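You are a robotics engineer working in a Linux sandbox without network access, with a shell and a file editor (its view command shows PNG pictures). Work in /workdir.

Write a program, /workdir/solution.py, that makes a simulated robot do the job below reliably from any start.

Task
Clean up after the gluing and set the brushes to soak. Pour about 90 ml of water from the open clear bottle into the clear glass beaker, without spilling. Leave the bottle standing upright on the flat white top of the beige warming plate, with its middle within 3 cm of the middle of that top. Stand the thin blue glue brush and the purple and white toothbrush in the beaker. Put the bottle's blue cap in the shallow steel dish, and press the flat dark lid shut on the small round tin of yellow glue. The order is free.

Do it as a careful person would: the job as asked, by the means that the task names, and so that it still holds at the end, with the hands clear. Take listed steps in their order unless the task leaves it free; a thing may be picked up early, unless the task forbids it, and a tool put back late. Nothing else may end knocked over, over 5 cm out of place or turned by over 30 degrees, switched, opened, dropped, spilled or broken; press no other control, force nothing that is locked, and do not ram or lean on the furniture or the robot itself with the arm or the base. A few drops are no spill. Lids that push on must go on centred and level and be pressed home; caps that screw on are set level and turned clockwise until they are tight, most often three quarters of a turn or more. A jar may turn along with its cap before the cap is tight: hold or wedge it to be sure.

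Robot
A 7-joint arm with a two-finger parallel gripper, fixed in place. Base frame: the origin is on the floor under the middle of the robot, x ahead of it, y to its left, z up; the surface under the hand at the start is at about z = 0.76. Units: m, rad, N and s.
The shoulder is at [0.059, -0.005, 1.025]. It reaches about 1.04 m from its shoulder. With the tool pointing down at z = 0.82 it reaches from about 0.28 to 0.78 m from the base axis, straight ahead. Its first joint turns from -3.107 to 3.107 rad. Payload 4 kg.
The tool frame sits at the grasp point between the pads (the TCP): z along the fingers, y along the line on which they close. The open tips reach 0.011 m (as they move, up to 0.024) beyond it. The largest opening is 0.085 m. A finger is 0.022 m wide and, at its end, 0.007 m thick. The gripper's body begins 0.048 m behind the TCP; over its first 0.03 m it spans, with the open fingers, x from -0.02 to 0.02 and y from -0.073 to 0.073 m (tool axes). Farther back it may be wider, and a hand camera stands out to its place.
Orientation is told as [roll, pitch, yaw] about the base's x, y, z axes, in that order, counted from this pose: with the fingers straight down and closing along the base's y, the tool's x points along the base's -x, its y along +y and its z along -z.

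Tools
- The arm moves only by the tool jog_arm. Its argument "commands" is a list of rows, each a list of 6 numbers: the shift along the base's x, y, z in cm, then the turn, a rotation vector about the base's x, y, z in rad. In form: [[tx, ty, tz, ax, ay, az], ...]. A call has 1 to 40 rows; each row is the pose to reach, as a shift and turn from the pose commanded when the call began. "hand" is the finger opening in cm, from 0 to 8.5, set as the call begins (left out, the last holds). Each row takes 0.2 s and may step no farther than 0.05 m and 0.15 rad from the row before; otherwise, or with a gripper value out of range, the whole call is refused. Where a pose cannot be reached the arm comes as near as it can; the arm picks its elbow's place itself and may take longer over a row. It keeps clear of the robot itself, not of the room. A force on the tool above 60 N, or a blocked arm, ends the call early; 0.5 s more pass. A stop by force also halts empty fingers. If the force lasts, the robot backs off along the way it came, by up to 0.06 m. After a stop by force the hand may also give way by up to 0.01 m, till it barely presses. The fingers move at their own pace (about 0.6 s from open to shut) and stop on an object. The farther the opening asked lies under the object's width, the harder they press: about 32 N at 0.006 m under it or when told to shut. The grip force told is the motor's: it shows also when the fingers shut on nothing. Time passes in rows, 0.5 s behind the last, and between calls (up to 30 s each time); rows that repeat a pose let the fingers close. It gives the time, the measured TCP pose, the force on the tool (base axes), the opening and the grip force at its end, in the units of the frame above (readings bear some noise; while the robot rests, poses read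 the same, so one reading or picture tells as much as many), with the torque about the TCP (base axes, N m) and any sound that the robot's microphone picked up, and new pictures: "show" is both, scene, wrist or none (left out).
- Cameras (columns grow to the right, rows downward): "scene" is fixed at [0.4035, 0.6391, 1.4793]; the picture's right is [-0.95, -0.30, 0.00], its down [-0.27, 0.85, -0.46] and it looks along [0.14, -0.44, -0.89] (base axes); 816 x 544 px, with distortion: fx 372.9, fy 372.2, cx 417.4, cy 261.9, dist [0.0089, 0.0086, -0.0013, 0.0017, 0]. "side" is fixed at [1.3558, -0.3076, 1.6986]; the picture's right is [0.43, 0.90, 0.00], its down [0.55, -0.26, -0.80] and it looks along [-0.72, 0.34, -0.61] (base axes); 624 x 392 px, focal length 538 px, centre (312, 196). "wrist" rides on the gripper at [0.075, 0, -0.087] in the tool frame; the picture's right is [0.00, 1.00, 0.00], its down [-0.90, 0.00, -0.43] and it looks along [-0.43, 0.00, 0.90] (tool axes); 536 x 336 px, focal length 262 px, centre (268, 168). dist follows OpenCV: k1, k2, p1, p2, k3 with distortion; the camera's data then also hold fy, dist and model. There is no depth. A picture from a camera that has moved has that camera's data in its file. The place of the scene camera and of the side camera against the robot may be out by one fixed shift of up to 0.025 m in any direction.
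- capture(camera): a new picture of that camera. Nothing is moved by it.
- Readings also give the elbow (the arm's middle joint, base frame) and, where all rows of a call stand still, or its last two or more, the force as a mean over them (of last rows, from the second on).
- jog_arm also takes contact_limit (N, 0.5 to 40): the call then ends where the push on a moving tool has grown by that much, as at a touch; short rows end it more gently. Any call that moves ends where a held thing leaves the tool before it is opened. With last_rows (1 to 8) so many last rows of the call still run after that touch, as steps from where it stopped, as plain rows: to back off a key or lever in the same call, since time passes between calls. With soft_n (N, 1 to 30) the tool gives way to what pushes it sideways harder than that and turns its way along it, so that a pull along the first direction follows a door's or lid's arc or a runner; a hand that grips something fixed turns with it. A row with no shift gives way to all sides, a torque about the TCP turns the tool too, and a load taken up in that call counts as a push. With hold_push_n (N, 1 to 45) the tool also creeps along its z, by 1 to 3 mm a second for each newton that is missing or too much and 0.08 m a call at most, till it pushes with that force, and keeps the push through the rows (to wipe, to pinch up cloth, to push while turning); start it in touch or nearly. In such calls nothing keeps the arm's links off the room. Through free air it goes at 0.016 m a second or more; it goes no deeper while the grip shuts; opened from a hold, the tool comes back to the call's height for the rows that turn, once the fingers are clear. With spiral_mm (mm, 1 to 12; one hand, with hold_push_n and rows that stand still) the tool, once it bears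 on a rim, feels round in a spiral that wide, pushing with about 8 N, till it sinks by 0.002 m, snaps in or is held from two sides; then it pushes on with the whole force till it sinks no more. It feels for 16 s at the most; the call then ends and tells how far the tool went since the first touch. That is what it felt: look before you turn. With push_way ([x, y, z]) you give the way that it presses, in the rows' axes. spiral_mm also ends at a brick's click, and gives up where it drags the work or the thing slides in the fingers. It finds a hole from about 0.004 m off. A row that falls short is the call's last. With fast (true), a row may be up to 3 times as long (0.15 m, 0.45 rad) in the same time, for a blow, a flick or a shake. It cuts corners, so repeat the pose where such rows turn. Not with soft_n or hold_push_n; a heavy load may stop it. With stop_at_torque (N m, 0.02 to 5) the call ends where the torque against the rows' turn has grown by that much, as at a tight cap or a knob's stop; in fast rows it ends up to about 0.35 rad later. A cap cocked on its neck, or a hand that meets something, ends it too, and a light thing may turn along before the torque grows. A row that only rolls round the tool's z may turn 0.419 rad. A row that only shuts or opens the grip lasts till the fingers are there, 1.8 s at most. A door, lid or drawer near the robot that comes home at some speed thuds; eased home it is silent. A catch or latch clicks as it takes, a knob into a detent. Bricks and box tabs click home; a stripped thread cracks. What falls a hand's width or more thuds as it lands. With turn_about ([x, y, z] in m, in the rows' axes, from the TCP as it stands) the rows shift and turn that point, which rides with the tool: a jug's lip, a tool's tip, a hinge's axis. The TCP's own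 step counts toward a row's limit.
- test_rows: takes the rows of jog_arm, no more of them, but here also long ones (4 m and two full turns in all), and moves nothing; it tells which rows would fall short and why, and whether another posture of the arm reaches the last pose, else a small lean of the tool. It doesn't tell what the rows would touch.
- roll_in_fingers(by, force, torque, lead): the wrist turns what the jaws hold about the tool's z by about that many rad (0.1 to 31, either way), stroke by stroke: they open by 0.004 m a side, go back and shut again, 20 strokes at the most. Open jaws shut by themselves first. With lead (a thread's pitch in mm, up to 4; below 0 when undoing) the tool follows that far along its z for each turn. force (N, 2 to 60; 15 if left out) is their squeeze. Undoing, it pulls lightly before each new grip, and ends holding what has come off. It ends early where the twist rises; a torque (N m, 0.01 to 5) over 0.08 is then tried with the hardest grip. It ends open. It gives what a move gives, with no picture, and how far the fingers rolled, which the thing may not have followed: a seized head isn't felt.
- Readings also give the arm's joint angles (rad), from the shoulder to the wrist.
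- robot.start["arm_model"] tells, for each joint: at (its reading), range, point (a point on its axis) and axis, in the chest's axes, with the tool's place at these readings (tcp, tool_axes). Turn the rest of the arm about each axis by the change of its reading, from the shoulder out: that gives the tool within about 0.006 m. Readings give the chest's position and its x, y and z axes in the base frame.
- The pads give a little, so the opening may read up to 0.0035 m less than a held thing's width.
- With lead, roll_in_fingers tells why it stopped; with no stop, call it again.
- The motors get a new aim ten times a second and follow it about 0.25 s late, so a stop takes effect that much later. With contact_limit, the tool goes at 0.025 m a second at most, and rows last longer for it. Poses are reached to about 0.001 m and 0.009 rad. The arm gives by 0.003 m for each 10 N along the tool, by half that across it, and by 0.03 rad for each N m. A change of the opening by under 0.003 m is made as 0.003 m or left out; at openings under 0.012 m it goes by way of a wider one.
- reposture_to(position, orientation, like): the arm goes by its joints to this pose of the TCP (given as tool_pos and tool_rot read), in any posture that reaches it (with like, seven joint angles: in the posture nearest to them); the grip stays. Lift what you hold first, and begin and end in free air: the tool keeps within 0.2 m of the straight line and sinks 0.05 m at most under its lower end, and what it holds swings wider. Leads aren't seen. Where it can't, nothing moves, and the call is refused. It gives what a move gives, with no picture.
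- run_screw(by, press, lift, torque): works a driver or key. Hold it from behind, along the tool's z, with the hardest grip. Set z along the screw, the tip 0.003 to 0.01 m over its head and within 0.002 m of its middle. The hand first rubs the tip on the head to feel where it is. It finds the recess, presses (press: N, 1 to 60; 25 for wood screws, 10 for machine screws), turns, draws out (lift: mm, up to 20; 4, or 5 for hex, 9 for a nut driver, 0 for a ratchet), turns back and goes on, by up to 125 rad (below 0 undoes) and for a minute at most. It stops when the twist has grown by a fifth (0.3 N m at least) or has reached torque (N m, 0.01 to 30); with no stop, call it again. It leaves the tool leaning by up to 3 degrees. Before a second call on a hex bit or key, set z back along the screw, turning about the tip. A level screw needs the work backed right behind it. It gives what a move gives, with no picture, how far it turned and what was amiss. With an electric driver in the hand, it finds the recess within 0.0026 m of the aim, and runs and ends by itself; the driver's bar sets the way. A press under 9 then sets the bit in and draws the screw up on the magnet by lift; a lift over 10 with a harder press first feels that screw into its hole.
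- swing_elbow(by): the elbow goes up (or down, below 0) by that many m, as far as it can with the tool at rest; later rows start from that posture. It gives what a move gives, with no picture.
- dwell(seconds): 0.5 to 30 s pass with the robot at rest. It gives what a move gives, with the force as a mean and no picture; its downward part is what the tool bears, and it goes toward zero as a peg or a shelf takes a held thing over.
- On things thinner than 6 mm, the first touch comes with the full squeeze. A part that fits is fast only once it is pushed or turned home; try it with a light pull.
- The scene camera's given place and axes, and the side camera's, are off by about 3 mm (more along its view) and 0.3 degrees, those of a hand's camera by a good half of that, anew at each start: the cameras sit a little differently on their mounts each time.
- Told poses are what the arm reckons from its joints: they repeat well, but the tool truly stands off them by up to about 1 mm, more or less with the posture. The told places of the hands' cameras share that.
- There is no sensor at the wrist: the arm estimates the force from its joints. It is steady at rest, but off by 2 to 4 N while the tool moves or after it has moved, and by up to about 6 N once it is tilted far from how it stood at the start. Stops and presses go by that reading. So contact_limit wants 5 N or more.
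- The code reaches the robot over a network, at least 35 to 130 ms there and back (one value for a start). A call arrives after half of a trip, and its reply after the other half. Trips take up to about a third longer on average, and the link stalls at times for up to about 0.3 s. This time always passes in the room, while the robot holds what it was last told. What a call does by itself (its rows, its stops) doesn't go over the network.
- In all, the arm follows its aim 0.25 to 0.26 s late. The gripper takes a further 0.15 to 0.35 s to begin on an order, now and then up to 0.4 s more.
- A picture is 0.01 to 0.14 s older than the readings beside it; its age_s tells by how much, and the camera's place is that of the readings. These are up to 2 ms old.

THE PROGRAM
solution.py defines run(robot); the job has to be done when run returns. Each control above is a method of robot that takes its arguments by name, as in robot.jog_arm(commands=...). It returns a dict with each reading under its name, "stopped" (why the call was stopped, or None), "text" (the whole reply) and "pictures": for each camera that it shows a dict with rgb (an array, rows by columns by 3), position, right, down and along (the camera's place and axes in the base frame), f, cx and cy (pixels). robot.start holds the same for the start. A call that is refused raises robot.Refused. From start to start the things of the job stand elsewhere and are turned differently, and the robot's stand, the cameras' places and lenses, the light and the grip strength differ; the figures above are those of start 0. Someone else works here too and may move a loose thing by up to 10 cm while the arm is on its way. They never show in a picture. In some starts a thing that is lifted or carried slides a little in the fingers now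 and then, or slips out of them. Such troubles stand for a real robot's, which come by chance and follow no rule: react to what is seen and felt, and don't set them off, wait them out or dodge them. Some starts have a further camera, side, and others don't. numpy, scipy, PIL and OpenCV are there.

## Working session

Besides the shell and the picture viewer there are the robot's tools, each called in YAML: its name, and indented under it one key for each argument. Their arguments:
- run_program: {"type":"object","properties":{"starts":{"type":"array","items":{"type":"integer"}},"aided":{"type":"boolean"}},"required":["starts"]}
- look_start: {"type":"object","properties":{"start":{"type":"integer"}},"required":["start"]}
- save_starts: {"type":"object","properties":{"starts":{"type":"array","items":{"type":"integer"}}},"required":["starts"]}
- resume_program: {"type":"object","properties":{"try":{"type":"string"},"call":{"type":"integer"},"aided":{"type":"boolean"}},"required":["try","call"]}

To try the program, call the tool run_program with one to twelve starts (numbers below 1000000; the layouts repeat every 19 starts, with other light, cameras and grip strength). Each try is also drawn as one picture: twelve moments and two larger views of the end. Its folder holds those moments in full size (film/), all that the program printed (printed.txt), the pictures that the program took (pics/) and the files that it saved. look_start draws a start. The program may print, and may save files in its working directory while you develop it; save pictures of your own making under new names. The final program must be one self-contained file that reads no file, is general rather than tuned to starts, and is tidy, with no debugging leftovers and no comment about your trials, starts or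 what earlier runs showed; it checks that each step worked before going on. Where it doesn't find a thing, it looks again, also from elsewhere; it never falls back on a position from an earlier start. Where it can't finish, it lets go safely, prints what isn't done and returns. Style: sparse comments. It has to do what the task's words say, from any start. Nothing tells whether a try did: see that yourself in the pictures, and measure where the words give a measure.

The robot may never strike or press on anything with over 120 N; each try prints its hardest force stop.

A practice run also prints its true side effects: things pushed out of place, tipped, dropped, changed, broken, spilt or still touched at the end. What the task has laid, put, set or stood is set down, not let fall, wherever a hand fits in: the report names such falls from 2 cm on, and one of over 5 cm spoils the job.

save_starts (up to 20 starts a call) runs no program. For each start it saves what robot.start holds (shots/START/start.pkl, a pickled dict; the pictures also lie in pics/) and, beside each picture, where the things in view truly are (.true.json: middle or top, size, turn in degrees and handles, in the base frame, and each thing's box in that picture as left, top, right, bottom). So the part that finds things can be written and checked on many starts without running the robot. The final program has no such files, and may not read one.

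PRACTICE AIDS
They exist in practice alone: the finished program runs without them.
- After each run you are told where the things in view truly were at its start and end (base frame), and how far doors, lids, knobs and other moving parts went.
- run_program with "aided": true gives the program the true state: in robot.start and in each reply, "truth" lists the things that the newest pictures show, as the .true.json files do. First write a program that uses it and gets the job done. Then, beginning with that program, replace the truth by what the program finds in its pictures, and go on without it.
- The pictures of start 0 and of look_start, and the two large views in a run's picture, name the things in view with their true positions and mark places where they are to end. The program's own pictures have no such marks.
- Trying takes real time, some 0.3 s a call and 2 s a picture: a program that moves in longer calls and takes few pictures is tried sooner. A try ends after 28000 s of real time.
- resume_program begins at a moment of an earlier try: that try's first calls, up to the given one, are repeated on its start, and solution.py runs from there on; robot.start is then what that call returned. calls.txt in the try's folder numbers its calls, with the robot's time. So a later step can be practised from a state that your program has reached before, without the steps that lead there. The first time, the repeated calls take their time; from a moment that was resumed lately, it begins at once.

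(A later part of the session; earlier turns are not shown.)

run_program:
  starts: [42,43,44,45,46,47,48,50,52,54,55,56]
  aided: true

```text
start 42: the program crashed; ended at 13 s after 9 calls; force stops 0; side effects: none; picture: runs/008_start42/film.png
truly, at the start (base frame, m): rinse bottle middle [0.321, 0.047, 0.828], turned -15.0 degrees; lab beaker middle [0.27, 0.392, 0.807], turned -90.0 degrees; warming plate top [0.497, -0.08, 0.834], turned -90.0 degrees; glue brush middle [0.664, 0.204, 0.766], turned -52.0 degrees; toothbrush middle [0.299, 0.495, 0.765], turned 17.0 degrees; cap middle [0.43, 0.47, 0.773], turned -90.0 degrees; screw dish middle [0.329, 0.259, 0.774], turned -54.0 degrees; tin of ultraviolet glue middle [0.721, 0.338, 0.77], turned -163.0 degrees; cell charger plug middle [0.218, 0.15, 0.865], turned 90.0 degrees
truly, at the end (base frame, m): rinse bottle middle [0.321, 0.047, 0.828], turned -15.0 degrees; lab beaker middle [0.27, 0.392, 0.807], turned -90.0 degrees; warming plate top [0.497, -0.08, 0.834], turned -90.0 degrees; glue brush middle [0.664, 0.204, 0.766], turned -52.0 degrees; toothbrush middle [0.299, 0.495, 0.765], turned 17.0 degrees; cap middle [0.43, 0.47, 0.773], turned -90.0 degrees; screw dish middle [0.329, 0.259, 0.774], turned -54.0 degrees; tin of ultraviolet glue middle [0.721, 0.338, 0.77], turned -163.0 degrees; warming plate plug middle [0.218, -0.05, 0.865], turned 90.0 degrees; cell charger plug middle [0.218, 0.15, 0.865], turned 90.0 degrees; warming plate cord middle [0.308, -0.069, 0.774]; cell charger cord middle [0.303, 0.132, 0.775]; warming plate middle [0.497, -0.08, 0.797], turned 90.0 degrees; cell charger middle [0.497, 0.12, 0.774], turned 90.0 degrees; warming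 plate dial middle [0.57, -0.058, 0.791], turned to -90.0 degrees (shut -90.0, open 90.0); cell charger key middle [0.548, 0.153, 0.786], slid to -0.0 (shut 0.0, open 0.002)
truly, parts that move: alcohol dish slides from 0 (shut) to 7 (open) mm: -0 at the start, -0 to -0 on the way, -0 at the end; cell charger key slides from 0 (shut) to 2 (open) mm: -0 at the start, -0 to -0 on the way, -0 at the end; warming plate dial turns from -90 (shut) to 90 (open) degrees: -90 at the start, -90 to -90 on the way, -90 at the end
Traceback (most recent call last):
  File "solution.py", line 351, in run
    a.reposture(pose,q)
    ~~~~~~~~~~~^^^^^^^^
  File "solution.py", line 290, in reposture
    self.last = self.robot.reposture_to(position=pose[0].tolist(), orientation=rot.tolist(), like=q.tolist())
                ~~~~~~~~~~~~~~~~~~~~~~~^^^^^^^^^^^^^^^^^^^^^^^^^^^^^^^^^^^^^^^^^^^^^^^^^^^^^^^^^^^^^^^^^^^^^^
Refused: it found no way there; nothing moved

start 43: the program crashed; ended at 16 s after 11 calls; force stops 0; side effects: none; picture: runs/008_start43/film.png
truly, at the start (base frame, m): rinse bottle middle [0.264, 0.294, 0.828], turned 59.0 degrees; lab beaker middle [0.253, 0.394, 0.807], turned 179.0 degrees; warming plate top [0.497, -0.03, 0.834], turned -90.0 degrees; glue brush middle [0.475, 0.57, 0.766], turned -88.0 degrees; toothbrush middle [0.269, 0.552, 0.765], turned -144.0 degrees; cap middle [0.43, 0.52, 0.773], turned -90.0 degrees; screw dish middle [0.385, 0.4, 0.774], turned -90.0 degrees; tin of ultraviolet glue middle [0.643, 0.516, 0.77], turned -144.0 degrees; cell charger plug middle [0.218, 0.2, 0.865], turned 90.0 degrees; cell charger cord middle [0.303, 0.182, 0.775]; warming plate plug middle [0.218, 0.0, 0.865], turned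 90.0 degrees; glue tin lid middle [0.45, 0.29, 0.764], turned -90.0 degrees
truly, at the end (base frame, m): rinse bottle middle [0.264, 0.294, 0.828], turned 59.0 degrees; lab beaker middle [0.253, 0.394, 0.807], turned 179.0 degrees; warming plate top [0.497, -0.03, 0.834], turned -90.0 degrees; glue brush middle [0.475, 0.57, 0.766], turned -88.0 degrees; toothbrush middle [0.269, 0.552, 0.765], turned -144.0 degrees; cap middle [0.43, 0.52, 0.773], turned -90.0 degrees; screw dish middle [0.385, 0.4, 0.774], turned -90.0 degrees; tin of ultraviolet glue middle [0.643, 0.516, 0.77], turned -144.0 degrees; warming plate plug middle [0.218, 0.0, 0.865], turned 90.0 degrees; ultraviolet lamp box plug middle [0.218, -0.27, 0.865], turned 90.0 degrees; warming plate cord middle [0.308, -0.019, 0.774]; warming plate middle [0.497, -0.03, 0.797], turned 90.0 degrees; ultraviolet lamp box cord middle [0.308, -0.289, 0.774]; ultraviolet box lid middle [0.499, -0.3, 0.821], turned to -0.0 degrees (shut 0.0, open 100.0); ultraviolet lamp box middle [0.497, -0.3, 0.788], turned 90.0 degrees; warming plate dial middle [0.57, -0.008, 0.791], turned to -90.0 degrees (shut -90.0, open 90.0)
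truly, parts that move: cell charger key slides from 0 (shut) to 2 (open) mm: -0 at the start, -0 to -0 on the way, -0 at the end; warming plate key slides from 0 (shut) to 2 (open) mm: -0 at the start, -0 to -0 on the way, -0 at the end; warming plate dial turns from -90 (shut) to 90 (open) degrees: -90 at the start, -90 to -90 on the way, -90 at the end; ultraviolet box lid turns from 0 (shut) to 100 (open) degrees: -0 at the start, -0 to -0 on the way, -0 at the end
Traceback (most recent call last):
  File "solution.py", line 351, in run
    a.reposture(pose,q)
    ~~~~~~~~~~~^^^^^^^^
  File "solution.py", line 290, in reposture
    self.last = self.robot.reposture_to(position=pose[0].tolist(), orientation=rot.tolist(), like=q.tolist())
                ~~~~~~~~~~~~~~~~~~~~~~~^^^^^^^^^^^^^^^^^^^^^^^^^^^^^^^^^^^^^^^^^^^^^^^^^^^^^^^^^^^^^^^^^^^^^^
Refused: it found no way there; nothing moved

start 44: the program crashed; ended at 18 s after 11 calls; force stops 0; side effects: none; picture: runs/008_start44/film.png
truly, at the start (base frame, m): rinse bottle middle [0.452, 0.37, 0.828], turned -175.0 degrees; lab beaker middle [0.218, 0.595, 0.807], turned -72.0 degrees; warming plate top [0.497, -0.08, 0.834], turned -90.0 degrees; glue brush middle [0.64, 0.461, 0.766], turned -103.0 degrees; toothbrush middle [0.286, 0.479, 0.765], turned 5.0 degrees; cap middle [0.43, 0.47, 0.773], turned -90.0 degrees; screw dish middle [0.344, 0.362, 0.774], turned 173.0 degrees; tin of ultraviolet glue middle [0.658, 0.191, 0.77], turned -89.0 degrees; cell charger plug middle [0.218, 0.15, 0.865], turned 90.0 degrees; tool pot middle [0.555, 0.238, 0.809], turned -90.0 degrees; glue tin lid middle [0.45, 0.24, 0.764], turned -90.0 degrees; cell charger cord middle [0.303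, 0.132, 0.775]; cell charger key middle [0.548, 0.153, 0.786], slid to -0.0 (shut 0.0, open 0.002); cell charger middle [0.497, 0.12, 0.774], turned 90.0 degrees; alcohol dish middle [0.56, 0.43, 0.844], slid to -0.0 (shut 0.0, open 0.007); warming plate plug middle [0.218, -0.05, 0.865], turned 90.0 degrees
truly, at the end (base frame, m): rinse bottle middle [0.452, 0.37, 0.828], turned -175.0 degrees; lab beaker middle [0.218, 0.595, 0.807], turned -72.0 degrees; warming plate top [0.497, -0.08, 0.834], turned -90.0 degrees; glue brush middle [0.64, 0.461, 0.766], turned -103.0 degrees; toothbrush middle [0.286, 0.479, 0.765], turned 5.0 degrees; cap middle [0.43, 0.47, 0.773], turned -90.0 degrees; screw dish middle [0.344, 0.362, 0.774], turned 173.0 degrees; tin of ultraviolet glue middle [0.658, 0.191, 0.77], turned -89.0 degrees; warming plate plug middle [0.218, -0.05, 0.865], turned 90.0 degrees; ultraviolet lamp box plug middle [0.218, -0.32, 0.865], turned 90.0 degrees; warming plate cord middle [0.308, -0.069, 0.774]; warming plate middle [0.497, -0.08, 0.797], turned 90.0 degrees; cell charger plug middle [0.218, 0.15, 0.865], turned 90.0 degrees; ultraviolet lamp box cord middle [0.308, -0.339, 0.774]; warming plate dial middle [0.57, -0.058, 0.791], turned to -90.0 degrees (shut -90.0, open 90.0); ultraviolet box lid middle [0.499, -0.35, 0.821], turned to -0.0 degrees (shut 0.0, open 100.0)
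truly, parts that move: cell charger key slides from 0 (shut) to 2 (open) mm: -0 at the start, -0 to -0 on the way, -0 at the end; alcohol dish slides from 0 (shut) to 7 (open) mm: -0 at the start, -0 to -0 on the way, -0 at the end; warming plate key slides from 0 (shut) to 2 (open) mm: -0 at the start, -0 to -0 on the way, -0 at the end; warming plate dial turns from -90 (shut) to 90 (open) degrees: -90 at the start, -90 to -90 on the way, -90 at the end; ultraviolet box lid turns from 0 (shut) to 100 (open) degrees: -0 at the start, -0 to -0 on the way, -0 at the end
Traceback (most recent call last):
  File "solution.py", line 351, in run
    a.reposture(pose,q)
    ~~~~~~~~~~~^^^^^^^^
  File "solution.py", line 290, in reposture
    self.last = self.robot.reposture_to(position=pose[0].tolist(), orientation=rot.tolist(), like=q.tolist())
                ~~~~~~~~~~~~~~~~~~~~~~~^^^^^^^^^^^^^^^^^^^^^^^^^^^^^^^^^^^^^^^^^^^^^^^^^^^^^^^^^^^^^^^^^^^^^^
Refused: it found no way there; nothing moved

start 45: the program ran to its end; ended at 41 s after 32 calls; force stops 0; side effects: none; picture: runs/008_start45/film.png
truly, at the start (base frame, m): rinse bottle middle [0.303, -0.398, 0.828], turned -129.0 degrees; lab beaker middle [0.271, -0.188, 0.807], turned -107.0 degrees; warming plate top [0.547, -0.53, 0.834], turned -90.0 degrees; glue brush middle [0.589, -0.134, 0.766], turned -17.0 degrees; toothbrush middle [0.34, 0.04, 0.765], turned 0.0 degrees; cap middle [0.48, 0.02, 0.773], turned -90.0 degrees; screw dish middle [0.435, -0.1, 0.774], turned -90.0 degrees; tin of ultraviolet glue middle [0.771, 0.025, 0.77], turned -119.0 degrees; alcohol dish middle [0.61, -0.02, 0.844], slid to -0.0 (shut 0.0, open 0.007); black wiping cloth middle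 [0.395, 0.152, 0.772], its own corners [[0.333, 0.18, 0.764], [0.344, 0.129, 0.782], [0.438, 0.119, 0.791], [0.46, 0.143, 0.76]], 36% lying open; alcohol dispenser middle [0.61, -0.02, 0.797], turned -90.0 degrees
truly, at the end (base frame, m): rinse bottle middle [0.303, -0.398, 0.828], turned -129.0 degrees; lab beaker middle [0.271, -0.188, 0.807], turned -107.0 degrees; warming plate top [0.547, -0.53, 0.834], turned -90.0 degrees; glue brush middle [0.589, -0.134, 0.766], turned -17.0 degrees; toothbrush middle [0.34, 0.04, 0.765], turned 0.0 degrees; cap middle [0.48, 0.02, 0.773], turned -90.0 degrees; screw dish middle [0.435, -0.1, 0.774], turned -90.0 degrees; tin of ultraviolet glue middle [0.771, 0.025, 0.77], turned -119.0 degrees; tool pot middle [0.605, -0.212, 0.809], turned -90.0 degrees; cell charger key middle [0.598, -0.297, 0.786], slid to -0.0 (shut 0.0, open 0.002); cell charger middle [0.547, -0.33, 0.774], turned 90.0 degrees; warming plate key middle [0.614, -0.452, 0.793], slid to -0.0 (shut 0.0, open 0.002); warming plate dial middle [0.62, -0.508, 0.791], turned to -90.0 degrees (shut -90.0, open 90.0); glue tin lid middle [0.5, -0.21, 0.764], turned -90.0 degrees; alcohol dish middle [0.61, -0.02, 0.844], slid to -0.0 (shut 0.0, open 0.007); warming plate middle [0.547, -0.53, 0.797], turned 90.0 degrees
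truly, parts that move: alcohol dish slides from 0 (shut) to 7 (open) mm: -0 at the start, -0 to -0 on the way, -0 at the end; cell charger key slides from 0 (shut) to 2 (open) mm: -0 at the start, -0 to -0 on the way, -0 at the end; grey phone power key slides from 0 (shut) to 1 (open) mm: -0 at the start, -0 to -0 on the way, -0 at the end; flex cable end turns from -100 (shut) to 100 (open) degrees: -0 at the start, -0 to -0 on the way, -0 at the end; warming plate dial turns from -90 (shut) to 90 (open) degrees: -90 at the start, -90 to -90 on the way, -90 at the end; warming plate key slides from 0 (shut) to 2 (open) mm: -0 at the start, -0 to -0 on the way, -0 at the end

start 46: the program crashed; ended at 14 s after 9 calls; force stops 0; side effects: none; picture: runs/008_start46/film.png
truly, at the start (base frame, m): rinse bottle middle [0.385, -0.215, 0.828], turned -118.0 degrees; lab beaker middle [0.295, 0.12, 0.807], turned -135.0 degrees; warming plate top [0.547, -0.33, 0.834], turned -90.0 degrees; glue brush middle [0.595, 0.1, 0.766], turned 13.0 degrees; toothbrush middle [0.339, 0.266, 0.765], turned -4.0 degrees; cap middle [0.48, 0.22, 0.773], turned -90.0 degrees; screw dish middle [0.435, 0.1, 0.774], turned -90.0 degrees; tin of ultraviolet glue middle [0.815, 0.188, 0.77], turned -60.0 degrees; black wiping cloth middle [0.395, 0.352, 0.772], its own corners [[0.333, 0.38, 0.764], [0.344, 0.329, 0.782], [0.438, 0.319, 0.791], [0.46, 0.343, 0.76]], 36% lying open; teal screwdriver middle [0.399, 0.555, 0.768], turned 13.0 degrees
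truly, at the end (base frame, m): rinse bottle middle [0.385, -0.215, 0.828], turned -118.0 degrees; lab beaker middle [0.295, 0.12, 0.807], turned -135.0 degrees; warming plate top [0.547, -0.33, 0.834], turned -90.0 degrees; glue brush middle [0.595, 0.1, 0.766], turned 13.0 degrees; toothbrush middle [0.339, 0.266, 0.765], turned -4.0 degrees; cap middle [0.48, 0.22, 0.773], turned -90.0 degrees; screw dish middle [0.435, 0.1, 0.774], turned -90.0 degrees; tin of ultraviolet glue middle [0.815, 0.188, 0.77], turned -60.0 degrees; cell charger plug middle [0.268, -0.1, 0.865], turned 90.0 degrees; cell charger cord middle [0.353, -0.118, 0.775]; glue tin lid middle [0.5, -0.01, 0.764], turned -90.0 degrees; alcohol dish middle [0.61, 0.18, 0.844], slid to -0.0 (shut 0.0, open 0.007); tool pot middle [0.605, -0.012, 0.809], turned -90.0 degrees; cell charger middle [0.547, -0.13, 0.774], turned 90.0 degrees; warming plate plug middle [0.268, -0.3, 0.865], turned 90.0 degrees; alcohol dispenser middle [0.61, 0.18, 0.797], turned -90.0 degrees
truly, parts that move: alcohol dish slides from 0 (shut) to 7 (open) mm: -0 at the start, -0 to -0 on the way, -0 at the end; cell charger key slides from 0 (shut) to 2 (open) mm: -0 at the start, -0 to -0 on the way, -0 at the end
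Traceback (most recent call last):
  File "solution.py", line 351, in run
    a.reposture(pose,q)
    ~~~~~~~~~~~^^^^^^^^
  File "solution.py", line 290, in reposture
    self.last = self.robot.reposture_to(position=pose[0].tolist(), orientation=rot.tolist(), like=q.tolist())
                ~~~~~~~~~~~~~~~~~~~~~~~^^^^^^^^^^^^^^^^^^^^^^^^^^^^^^^^^^^^^^^^^^^^^^^^^^^^^^^^^^^^^^^^^^^^^^
Refused: it found no way there; nothing moved

start 47: the program crashed; ended at 15 s after 9 calls; force stops 0; side effects: none; picture: runs/008_start47/film.png
truly, at the start (base frame, m): rinse bottle middle [0.326, 0.062, 0.828], turned -62.0 degrees; lab beaker middle [0.33, 0.221, 0.807], turned -178.0 degrees; warming plate top [0.597, -0.28, 0.834], turned -90.0 degrees; glue brush middle [0.765, 0.251, 0.766], turned -132.0 degrees; toothbrush middle [0.39, 0.29, 0.765], turned 0.0 degrees; cap middle [0.53, 0.27, 0.773], turned -90.0 degrees; screw dish middle [0.443, 0.049, 0.774], turned 9.0 degrees; tin of ultraviolet glue middle [0.766, -0.011, 0.77], turned 38.0 degrees; alcohol dish middle [0.66, 0.23, 0.844], slid to -0.0 (shut 0.0, open 0.007); cell charger plug middle [0.318, -0.05, 0.865], turned 90.0 degrees; black wiping cloth middle [0.445, 0.403, 0.772], its own corners [[0.383, 0.43, 0.764], [0.394, 0.379, 0.782], [0.488, 0.369, 0.791], [0.51, 0.393, 0.76]], 36% lying open; alcohol dispenser middle [0.66, 0.23, 0.797], turned -90.0 degrees; glue tin lid middle [0.55, 0.04, 0.764], turned -90.0 degrees; tool pot middle [0.655, 0.038, 0.809], turned -90.0 degrees; cell charger cord middle [0.403, -0.068, 0.775]
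truly, at the end (base frame, m): rinse bottle middle [0.326, 0.062, 0.828], turned -62.0 degrees; lab beaker middle [0.33, 0.221, 0.807], turned -178.0 degrees; warming plate top [0.597, -0.28, 0.834], turned -90.0 degrees; glue brush middle [0.765, 0.251, 0.766], turned -132.0 degrees; toothbrush middle [0.39, 0.29, 0.765], turned 0.0 degrees; cap middle [0.53, 0.27, 0.773], turned -90.0 degrees; screw dish middle [0.443, 0.049, 0.774], turned 9.0 degrees; tin of ultraviolet glue middle [0.766, -0.011, 0.77], turned 38.0 degrees; cell charger plug middle [0.318, -0.05, 0.865], turned 90.0 degrees; cell charger cord middle [0.403, -0.068, 0.775]; warming plate plug middle [0.318, -0.25, 0.865], turned 90.0 degrees; glue tin lid middle [0.55, 0.04, 0.764], turned -90.0 degrees; cell charger middle [0.597, -0.08, 0.774], turned 90.0 degrees; tool pot middle [0.655, 0.038, 0.809], turned -90.0 degrees; cell charger key middle [0.648, -0.047, 0.786], slid to -0.0 (shut 0.0, open 0.002); warming plate cord middle [0.408, -0.269, 0.774]
truly, parts that move: alcohol dish slides from 0 (shut) to 7 (open) mm: -0 at the start, -0 to -0 on the way, -0 at the end; cell charger key slides from 0 (shut) to 2 (open) mm: -0 at the start, -0 to -0 on the way, -0 at the end
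Traceback (most recent call last):
  File "solution.py", line 351, in run
    a.reposture(pose,q)
    ~~~~~~~~~~~^^^^^^^^
  File "solution.py", line 290, in reposture
    self.last = self.robot.reposture_to(position=pose[0].tolist(), orientation=rot.tolist(), like=q.tolist())
                ~~~~~~~~~~~~~~~~~~~~~~~^^^^^^^^^^^^^^^^^^^^^^^^^^^^^^^^^^^^^^^^^^^^^^^^^^^^^^^^^^^^^^^^^^^^^^
Refused: it found no way there; nothing moved

start 48: the program crashed; ended at 17 s after 11 calls; force stops 0; side effects: none; picture: runs/008_start48/film.png
truly, at the start (base frame, m): rinse bottle middle [0.306, 0.19, 0.828], turned 71.0 degrees; lab beaker middle [0.269, 0.357, 0.807], turned -60.0 degrees; warming plate top [0.547, -0.13, 0.834], turned -90.0 degrees; glue brush middle [0.584, 0.278, 0.766], turned 0.0 degrees; toothbrush middle [0.34, 0.44, 0.765], turned 0.0 degrees; cap middle [0.48, 0.42, 0.773], turned -90.0 degrees; screw dish middle [0.394, 0.312, 0.774], turned -105.0 degrees; tin of ultraviolet glue middle [0.76, 0.137, 0.77], turned -55.0 degrees; warming plate plug middle [0.268, -0.1, 0.865], turned 90.0 degrees; cell charger plug middle [0.268, 0.1, 0.865], turned 90.0 degrees; warming plate cord middle [0.358, -0.119, 0.774]; warming plate middle [0.547, -0.13, 0.797], turned 90.0 degrees; cell charger cord middle [0.353, 0.082, 0.775]; ultraviolet lamp box plug middle [0.268, -0.37, 0.865], turned 90.0 degrees
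truly, at the end (base frame, m): rinse bottle middle [0.306, 0.19, 0.828], turned 71.0 degrees; lab beaker middle [0.269, 0.357, 0.807], turned -60.0 degrees; warming plate top [0.547, -0.13, 0.834], turned -90.0 degrees; glue brush middle [0.584, 0.278, 0.766], turned 0.0 degrees; toothbrush middle [0.34, 0.44, 0.765], turned 0.0 degrees; cap middle [0.48, 0.42, 0.773], turned -90.0 degrees; screw dish middle [0.394, 0.312, 0.774], turned -105.0 degrees; tin of ultraviolet glue middle [0.76, 0.137, 0.77], turned -55.0 degrees; warming plate plug middle [0.268, -0.1, 0.865], turned 90.0 degrees; warming plate cord middle [0.358, -0.119, 0.774]; cell charger plug middle [0.268, 0.1, 0.865], turned 90.0 degrees; ultraviolet lamp box plug middle [0.268, -0.37, 0.865], turned 90.0 degrees; warming plate middle [0.547, -0.13, 0.797], turned 90.0 degrees; cell charger cord middle [0.353, 0.082, 0.775]; warming plate dial middle [0.62, -0.108, 0.791], turned to -90.0 degrees (shut -90.0, open 90.0); ultraviolet lamp box cord middle [0.358, -0.389, 0.774]
truly, parts that move: cell charger key slides from 0 (shut) to 2 (open) mm: -0 at the start, -0 to -0 on the way, -0 at the end; warming plate dial turns from -90 (shut) to 90 (open) degrees: -90 at the start, -90 to -90 on the way, -90 at the end
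Traceback (most recent call last):
  File "solution.py", line 351, in run
    a.reposture(pose,q)
    ~~~~~~~~~~~^^^^^^^^
  File "solution.py", line 290, in reposture
    self.last = self.robot.reposture_to(position=pose[0].tolist(), orientation=rot.tolist(), like=q.tolist())
                ~~~~~~~~~~~~~~~~~~~~~~~^^^^^^^^^^^^^^^^^^^^^^^^^^^^^^^^^^^^^^^^^^^^^^^^^^^^^^^^^^^^^^^^^^^^^^
Refused: it found no way there; nothing moved

start 50: the program crashed; ended at 15 s after 9 calls; force stops 0; side effects: none; picture: runs/008_start50/film.png
truly, at the start (base frame, m): rinse bottle middle [0.225, 0.214, 0.828], turned -115.0 degrees; lab beaker middle [0.254, 0.345, 0.807], turned 69.0 degrees; warming plate top [0.497, -0.13, 0.834], turned -90.0 degrees; glue brush middle [0.546, 0.294, 0.766], turned -13.0 degrees; toothbrush middle [0.29, 0.44, 0.765], turned 0.0 degrees; cap middle [0.43, 0.42, 0.773], turned -90.0 degrees; screw dish middle [0.385, 0.3, 0.774], turned -90.0 degrees; tin of ultraviolet glue middle [0.659, 0.194, 0.77], turned 85.0 degrees; alcohol dish middle [0.56, 0.38, 0.844], slid to -0.0 (shut 0.0, open 0.007); cell charger plug middle [0.218, 0.1, 0.865], turned 90.0 degrees; glue tin lid middle [0.45, 0.19, 0.764], turned -90.0 degrees; tool pot middle [0.555, 0.188, 0.809], turned -90.0 degrees; alcohol dispenser middle [0.56, 0.38, 0.797], turned -90.0 degrees; cell charger key middle [0.548, 0.103, 0.786], slid to -0.0 (shut 0.0, open 0.002); cell charger cord middle [0.303, 0.082, 0.775]; cell charger middle [0.497, 0.07, 0.774], turned 90.0 degrees
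truly, at the end (base frame, m): rinse bottle middle [0.225, 0.214, 0.828], turned -115.0 degrees; lab beaker middle [0.254, 0.345, 0.807], turned 69.0 degrees; warming plate top [0.497, -0.13, 0.834], turned -90.0 degrees; glue brush middle [0.546, 0.294, 0.766], turned -13.0 degrees; toothbrush middle [0.29, 0.44, 0.765], turned 0.0 degrees; cap middle [0.43, 0.42, 0.773], turned -90.0 degrees; screw dish middle [0.385, 0.3, 0.774], turned -90.0 degrees; tin of ultraviolet glue middle [0.659, 0.194, 0.77], turned 85.0 degrees; cell charger plug middle [0.218, 0.1, 0.865], turned 90.0 degrees; warming plate plug middle [0.218, -0.1, 0.865], turned 90.0 degrees; cell charger cord middle [0.303, 0.082, 0.775]; cell charger middle [0.497, 0.07, 0.774], turned 90.0 degrees; warming plate cord middle [0.308, -0.119, 0.774]; warming plate middle [0.497, -0.13, 0.797], turned 90.0 degrees; cell charger key middle [0.548, 0.103, 0.786], slid to -0.0 (shut 0.0, open 0.002); glue tin lid middle [0.45, 0.19, 0.764], turned -90.0 degrees
truly, parts that move: alcohol dish slides from 0 (shut) to 7 (open) mm: -0 at the start, -0 to -0 on the way, -0 at the end; cell charger key slides from 0 (shut) to 2 (open) mm: -0 at the start, -0 to -0 on the way, -0 at the end
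Traceback (most recent call last):
  File "solution.py", line 351, in run
    a.reposture(pose,q)
    ~~~~~~~~~~~^^^^^^^^
  File "solution.py", line 290, in reposture
    self.last = self.robot.reposture_to(position=pose[0].tolist(), orientation=rot.tolist(), like=q.tolist())
                ~~~~~~~~~~~~~~~~~~~~~~~^^^^^^^^^^^^^^^^^^^^^^^^^^^^^^^^^^^^^^^^^^^^^^^^^^^^^^^^^^^^^^^^^^^^^^
Refused: it found no way there; nothing moved

start 52: the program crashed; ended at 15 s after 9 calls; force stops 0; side effects: none; picture: runs/008_start52/film.png
truly, at the start (base frame, m): rinse bottle middle [0.345, -0.004, 0.828], turned -102.0 degrees; lab beaker middle [0.273, 0.325, 0.807], turned 81.0 degrees; warming plate top [0.547, -0.33, 0.834], turned -90.0 degrees; glue brush middle [0.53, 0.121, 0.766], turned -84.0 degrees; toothbrush middle [0.34, 0.24, 0.765], turned 0.0 degrees; cap middle [0.48, 0.22, 0.773], turned -90.0 degrees; screw dish middle [0.348, 0.146, 0.774], turned 92.0 degrees; tin of ultraviolet glue middle [0.796, 0.219, 0.77], turned 61.0 degrees; cell charger plug middle [0.268, -0.1, 0.865], turned 90.0 degrees; tool pot middle [0.605, -0.012, 0.809], turned -90.0 degrees; glue tin lid middle [0.5, -0.01, 0.764], turned -90.0 degrees; cell charger key middle [0.598, -0.097, 0.786], slid to -0.0 (shut 0.0, open 0.002); cell charger middle [0.547, -0.13, 0.774], turned 90.0 degrees; cell charger cord middle [0.353, -0.118, 0.775]; alcohol dish middle [0.61, 0.18, 0.844], slid to -0.0 (shut 0.0, open 0.007); alcohol dispenser middle [0.61, 0.18, 0.797], turned -90.0 degrees
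truly, at the end (base frame, m): rinse bottle middle [0.345, -0.004, 0.828], turned -102.0 degrees; lab beaker middle [0.273, 0.325, 0.807], turned 81.0 degrees; warming plate top [0.547, -0.33, 0.834], turned -90.0 degrees; glue brush middle [0.53, 0.121, 0.766], turned -84.0 degrees; toothbrush middle [0.34, 0.24, 0.765], turned 0.0 degrees; cap middle [0.48, 0.22, 0.773], turned -90.0 degrees; screw dish middle [0.348, 0.146, 0.774], turned 92.0 degrees; tin of ultraviolet glue middle [0.796, 0.219, 0.77], turned 61.0 degrees; cell charger plug middle [0.268, -0.1, 0.865], turned 90.0 degrees; cell charger cord middle [0.353, -0.118, 0.775]; glue tin lid middle [0.5, -0.01, 0.764], turned -90.0 degrees; alcohol dish middle [0.61, 0.18, 0.844], slid to -0.0 (shut 0.0, open 0.007); tool pot middle [0.605, -0.012, 0.809], turned -90.0 degrees; cell charger middle [0.547, -0.13, 0.774], turned 90.0 degrees; warming plate plug middle [0.268, -0.3, 0.865], turned 90.0 degrees; alcohol dispenser middle [0.61, 0.18, 0.797], turned -90.0 degrees
truly, parts that move: cell charger key slides from 0 (shut) to 2 (open) mm: -0 at the start, -0 to -0 on the way, -0 at the end; alcohol dish slides from 0 (shut) to 7 (open) mm: -0 at the start, -0 to -0 on the way, -0 at the end
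Traceback (most recent call last):
  File "solution.py", line 351, in run
    a.reposture(pose,q)
    ~~~~~~~~~~~^^^^^^^^
  File "solution.py", line 290, in reposture
    self.last = self.robot.reposture_to(position=pose[0].tolist(), orientation=rot.tolist(), like=q.tolist())
                ~~~~~~~~~~~~~~~~~~~~~~~^^^^^^^^^^^^^^^^^^^^^^^^^^^^^^^^^^^^^^^^^^^^^^^^^^^^^^^^^^^^^^^^^^^^^^
Refused: it found no way there; nothing moved

start 54: the program crashed; ended at 16 s after 11 calls; force stops 0; side effects: none; picture: runs/008_start54/film.png
truly, at the start (base frame, m): rinse bottle middle [0.267, 0.22, 0.828], turned -4.0 degrees; lab beaker middle [0.223, 0.407, 0.807], turned -60.0 degrees; warming plate top [0.497, -0.08, 0.834], turned -90.0 degrees; glue brush middle [0.716, 0.301, 0.766], turned 149.0 degrees; toothbrush middle [0.29, 0.49, 0.765], turned 0.0 degrees; cap middle [0.43, 0.47, 0.773], turned -90.0 degrees; screw dish middle [0.417, 0.373, 0.774], turned -97.0 degrees; tin of ultraviolet glue middle [0.769, 0.401, 0.77], turned -52.0 degrees; cell charger plug middle [0.218, 0.15, 0.865], turned 90.0 degrees
truly, at the end (base frame, m): rinse bottle middle [0.267, 0.22, 0.828], turned -4.0 degrees; lab beaker middle [0.223, 0.407, 0.807], turned -60.0 degrees; warming plate top [0.497, -0.08, 0.834], turned -90.0 degrees; glue brush middle [0.716, 0.301, 0.766], turned 149.0 degrees; toothbrush middle [0.29, 0.49, 0.765], turned 0.0 degrees; cap middle [0.43, 0.47, 0.773], turned -90.0 degrees; screw dish middle [0.417, 0.373, 0.774], turned -97.0 degrees; tin of ultraviolet glue middle [0.769, 0.401, 0.77], turned -52.0 degrees; warming plate plug middle [0.218, -0.05, 0.865], turned 90.0 degrees; ultraviolet lamp box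 plug middle [0.218, -0.32, 0.865], turned 90.0 degrees; warming plate cord middle [0.308, -0.069, 0.774]; warming plate middle [0.497, -0.08, 0.797], turned 90.0 degrees; cell charger plug middle [0.218, 0.15, 0.865], turned 90.0 degrees; ultraviolet lamp box cord middle [0.308, -0.339, 0.774]; warming plate dial middle [0.57, -0.058, 0.791], turned to -90.0 degrees (shut -90.0, open 90.0); ultraviolet box lid middle [0.499, -0.35, 0.821], turned to -0.0 degrees (shut 0.0, open 100.0)
truly, parts that move: alcohol dish slides from 0 (shut) to 7 (open) mm: -0 at the start, -0 to -0 on the way, -0 at the end; cell charger key slides from 0 (shut) to 2 (open) mm: -0 at the start, -0 to -0 on the way, -0 at the end; warming plate dial turns from -90 (shut) to 90 (open) degrees: -90 at the start, -90 to -90 on the way, -90 at the end; ultraviolet box lid turns from 0 (shut) to 100 (open) degrees: -0 at the start, -0 to -0 on the way, -0 at the end
Traceback (most recent call last):
  File "solution.py", line 351, in run
    a.reposture(pose,q)
    ~~~~~~~~~~~^^^^^^^^
  File "solution.py", line 290, in reposture
    self.last = self.robot.reposture_to(position=pose[0].tolist(), orientation=rot.tolist(), like=q.tolist())
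                ~~~~~~~~~~~~~~~~~~~~~~~^^^^^^^^^^^^^^^^^^^^^^^^^^^^^^^^^^^^^^^^^^^^^^^^^^^^^^^^^^^^^^^^^^^^^^
Refused: it found no way there; nothing moved

start 55: the program crashed; ended at 16 s after 11 calls; force stops 0; side effects: none; picture: runs/008_start55/film.png
truly, at the start (base frame, m): rinse bottle middle [0.438, 0.184, 0.828], turned 114.0 degrees; lab beaker middle [0.318, 0.5, 0.807], turned -176.0 degrees; warming plate top [0.597, -0.13, 0.834], turned -90.0 degrees; glue brush middle [0.58, 0.321, 0.766], turned -84.0 degrees; toothbrush middle [0.39, 0.44, 0.765], turned 0.0 degrees; cap middle [0.53, 0.42, 0.773], turned -90.0 degrees; screw dish middle [0.486, 0.314, 0.774], turned 96.0 degrees; tin of ultraviolet glue middle [0.756, 0.129, 0.77], turned 133.0 degrees; warming plate plug middle [0.318, -0.1, 0.865], turned 90.0 degrees; cell charger plug middle [0.318, 0.1, 0.865], turned 90.0 degrees; warming plate cord middle [0.408, -0.119, 0.774]; warming plate middle [0.597, -0.13, 0.797], turned 90.0 degrees; ultraviolet lamp box plug middle [0.318, -0.37, 0.865], turned 90.0 degrees; warming plate key middle [0.664, -0.052, 0.793], slid to -0.0 (shut 0.0, open 0.002); warming plate dial middle [0.67, -0.108, 0.791], turned to -90.0 degrees (shut -90.0, open 90.0); cell charger cord middle [0.403, 0.081, 0.775]
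truly, at the end (base frame, m): rinse bottle middle [0.438, 0.184, 0.828], turned 114.0 degrees; lab beaker middle [0.318, 0.5, 0.807], turned -176.0 degrees; warming plate top [0.597, -0.13, 0.834], turned -90.0 degrees; glue brush middle [0.58, 0.321, 0.766], turned -84.0 degrees; toothbrush middle [0.39, 0.44, 0.765], turned 0.0 degrees; cap middle [0.53, 0.42, 0.773], turned -90.0 degrees; screw dish middle [0.486, 0.314, 0.774], turned 96.0 degrees; tin of ultraviolet glue middle [0.756, 0.129, 0.77], turned 133.0 degrees; warming plate plug middle [0.318, -0.1, 0.865], turned 90.0 degrees; cell charger plug middle [0.318, 0.1, 0.865], turned 90.0 degrees; warming plate cord middle [0.408, -0.119, 0.774]; ultraviolet lamp box plug middle [0.318, -0.37, 0.865], turned 90.0 degrees; cell charger cord middle [0.403, 0.081, 0.775]; warming plate middle [0.597, -0.13, 0.797], turned 90.0 degrees; ultraviolet lamp box cord middle [0.408, -0.389, 0.774]; warming plate key middle [0.664, -0.052, 0.793], slid to -0.0 (shut 0.0, open 0.002)
truly, parts that move: warming plate key slides from 0 (shut) to 2 (open) mm: -0 at the start, -0 to -0 on the way, -0 at the end; warming plate dial turns from -90 (shut) to 90 (open) degrees: -90 at the start, -90 to -90 on the way, -90 at the end; cell charger key slides from 0 (shut) to 2 (open) mm: -0 at the start, -0 to -0 on the way, -0 at the end
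Traceback (most recent call last):
  File "solution.py", line 351, in run
    a.reposture(pose,q)
    ~~~~~~~~~~~^^^^^^^^
  File "solution.py", line 290, in reposture
    self.last = self.robot.reposture_to(position=pose[0].tolist(), orientation=rot.tolist(), like=q.tolist())
                ~~~~~~~~~~~~~~~~~~~~~~~^^^^^^^^^^^^^^^^^^^^^^^^^^^^^^^^^^^^^^^^^^^^^^^^^^^^^^^^^^^^^^^^^^^^^^
Refused: it found no way there; nothing moved

start 56: the program crashed; ended at 15 s after 9 calls; force stops 0; side effects: none; picture: runs/008_start56/film.png
truly, at the start (base frame, m): rinse bottle middle [0.295, -0.006, 0.828], turned 54.0 degrees; lab beaker middle [0.291, 0.249, 0.807], turned 52.0 degrees; warming plate top [0.547, -0.13, 0.834], turned -90.0 degrees; glue brush middle [0.735, 0.204, 0.766], turned -135.0 degrees; toothbrush middle [0.34, 0.44, 0.765], turned 0.0 degrees; cap middle [0.48, 0.42, 0.773], turned -90.0 degrees; screw dish middle [0.435, 0.3, 0.774], turned -90.0 degrees; tin of ultraviolet glue middle [0.699, 0.434, 0.77], turned -140.0 degrees; cell charger plug middle [0.268, 0.1, 0.865], turned 90.0 degrees; glue tin lid middle [0.5, 0.19, 0.764], turned -90.0 degrees; tool pot middle [0.605, 0.188, 0.809], turned -90.0 degrees; cell charger cord middle [0.353, 0.082, 0.775]; alcohol dish middle [0.61, 0.38, 0.844], slid to -0.0 (shut 0.0, open 0.007); cell charger middle [0.547, 0.07, 0.774], turned 90.0 degrees; cell charger key middle [0.598, 0.103, 0.786], slid to -0.0 (shut 0.0, open 0.002); warming plate plug middle [0.268, -0.1, 0.865], turned 90.0 degrees
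truly, at the end (base frame, m): rinse bottle middle [0.295, -0.006, 0.828], turned 54.0 degrees; lab beaker middle [0.291, 0.249, 0.807], turned 52.0 degrees; warming plate top [0.547, -0.13, 0.834], turned -90.0 degrees; glue brush middle [0.735, 0.204, 0.766], turned -135.0 degrees; toothbrush middle [0.34, 0.44, 0.765], turned 0.0 degrees; cap middle [0.48, 0.42, 0.773], turned -90.0 degrees; screw dish middle [0.435, 0.3, 0.774], turned -90.0 degrees; tin of ultraviolet glue middle [0.699, 0.434, 0.77], turned -140.0 degrees; cell charger plug middle [0.268, 0.1, 0.865], turned 90.0 degrees; warming plate plug middle [0.268, -0.1, 0.865], turned 90.0 degrees; cell charger cord middle [0.353, 0.082, 0.775]; warming plate cord middle [0.358, -0.119, 0.774]; cell charger middle [0.547, 0.07, 0.774], turned 90.0 degrees; warming plate middle [0.547, -0.13, 0.797], turned 90.0 degrees; glue tin lid middle [0.5, 0.19, 0.764], turned -90.0 degrees; cell charger key middle [0.598, 0.103, 0.786], slid to -0.0 (shut 0.0, open 0.002)
truly, parts that move: alcohol dish slides from 0 (shut) to 7 (open) mm: -0 at the start, -0 to -0 on the way, -0 at the end; cell charger key slides from 0 (shut) to 2 (open) mm: -0 at the start, -0 to -0 on the way, -0 at the end
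Traceback (most recent call last):
  File "solution.py", line 351, in run
    a.reposture(pose,q)
    ~~~~~~~~~~~^^^^^^^^
  File "solution.py", line 290, in reposture
    self.last = self.robot.reposture_to(position=pose[0].tolist(), orientation=rot.tolist(), like=q.tolist())
                ~~~~~~~~~~~~~~~~~~~~~~~^^^^^^^^^^^^^^^^^^^^^^^^^^^^^^^^^^^^^^^^^^^^^^^^^^^^^^^^^^^^^^^^^^^^^^
Refused: it found no way there; nothing moved
```

```bash
cd /workdir; cat runs/008_start42/log.txt; tail -qn1 runs/008*/log.txt
```

```text
0 6.2 [-0.02  0.   -0.01 -0.   -0.    0.    0.01] [0.0001 0.0001 0.0001]
1 8.2 [-0.03  0.   -0.02 -0.   -0.01 -0.    0.01] [ 0.0004 -0.0002  0.0001]
2 10.2 [-0.02 -0.   -0.01  0.   -0.01 -0.    0.01] [-0.0005  0.0002  0.0002]
3 12.4 [ 0.  0.  0. -0.  0.  0.  0.] [ 0.0005 -0.0005 -0.0004]
3 12.4 [ 0.  0.  0. -0.  0.  0.  0.] [ 0.0005 -0.0005 -0.0004]
4 16.2 [ 0.02  0.    0.02  0.   -0.   -0.    0.  ] [-0.0005 -0.0007 -0.0004]
4 17.3 [ 0.03 -0.    0.02  0.    0.    0.   -0.  ] [-0.0005  0.0003 -0.0003]
28.0543851852417 41.3 [-0.471  0.548  0.033  1.103 -0.054  1.049  0.08 ]
3 13.7 [ 0.  0.  0.  0.  0.  0. -0.] [-0.0002 -0.0001 -0.0006]
3 14.8 [-0.    0.    0.01 -0.   -0.    0.    0.01] [-0.     -0.0006 -0.0001]
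4 16.7 [ 0.02  0.    0.02 -0.    0.    0.01 -0.  ] [-0.0001 -0.0003  0.0004]
3 14.6 [-0.01  0.   -0.   -0.   -0.    0.    0.01] [-0.     -0.0003  0.0001]
3 14.9 [ 0.    0.    0.01  0.   -0.   -0.    0.  ] [ 0.0001 -0.0005 -0.0007]
4 15.4 [ 0.02  0.    0.02 -0.    0.01  0.   -0.  ] [-0.0002 -0.0007  0.0001]
4 16.0 [ 0.02  0.    0.02 -0.    0.    0.    0.  ] [-0.0001 -0.0003  0.0003]
3 14.9 [-0.   -0.    0.01  0.   -0.01  0.    0.01] [-0.      0.0001 -0.    ]
```

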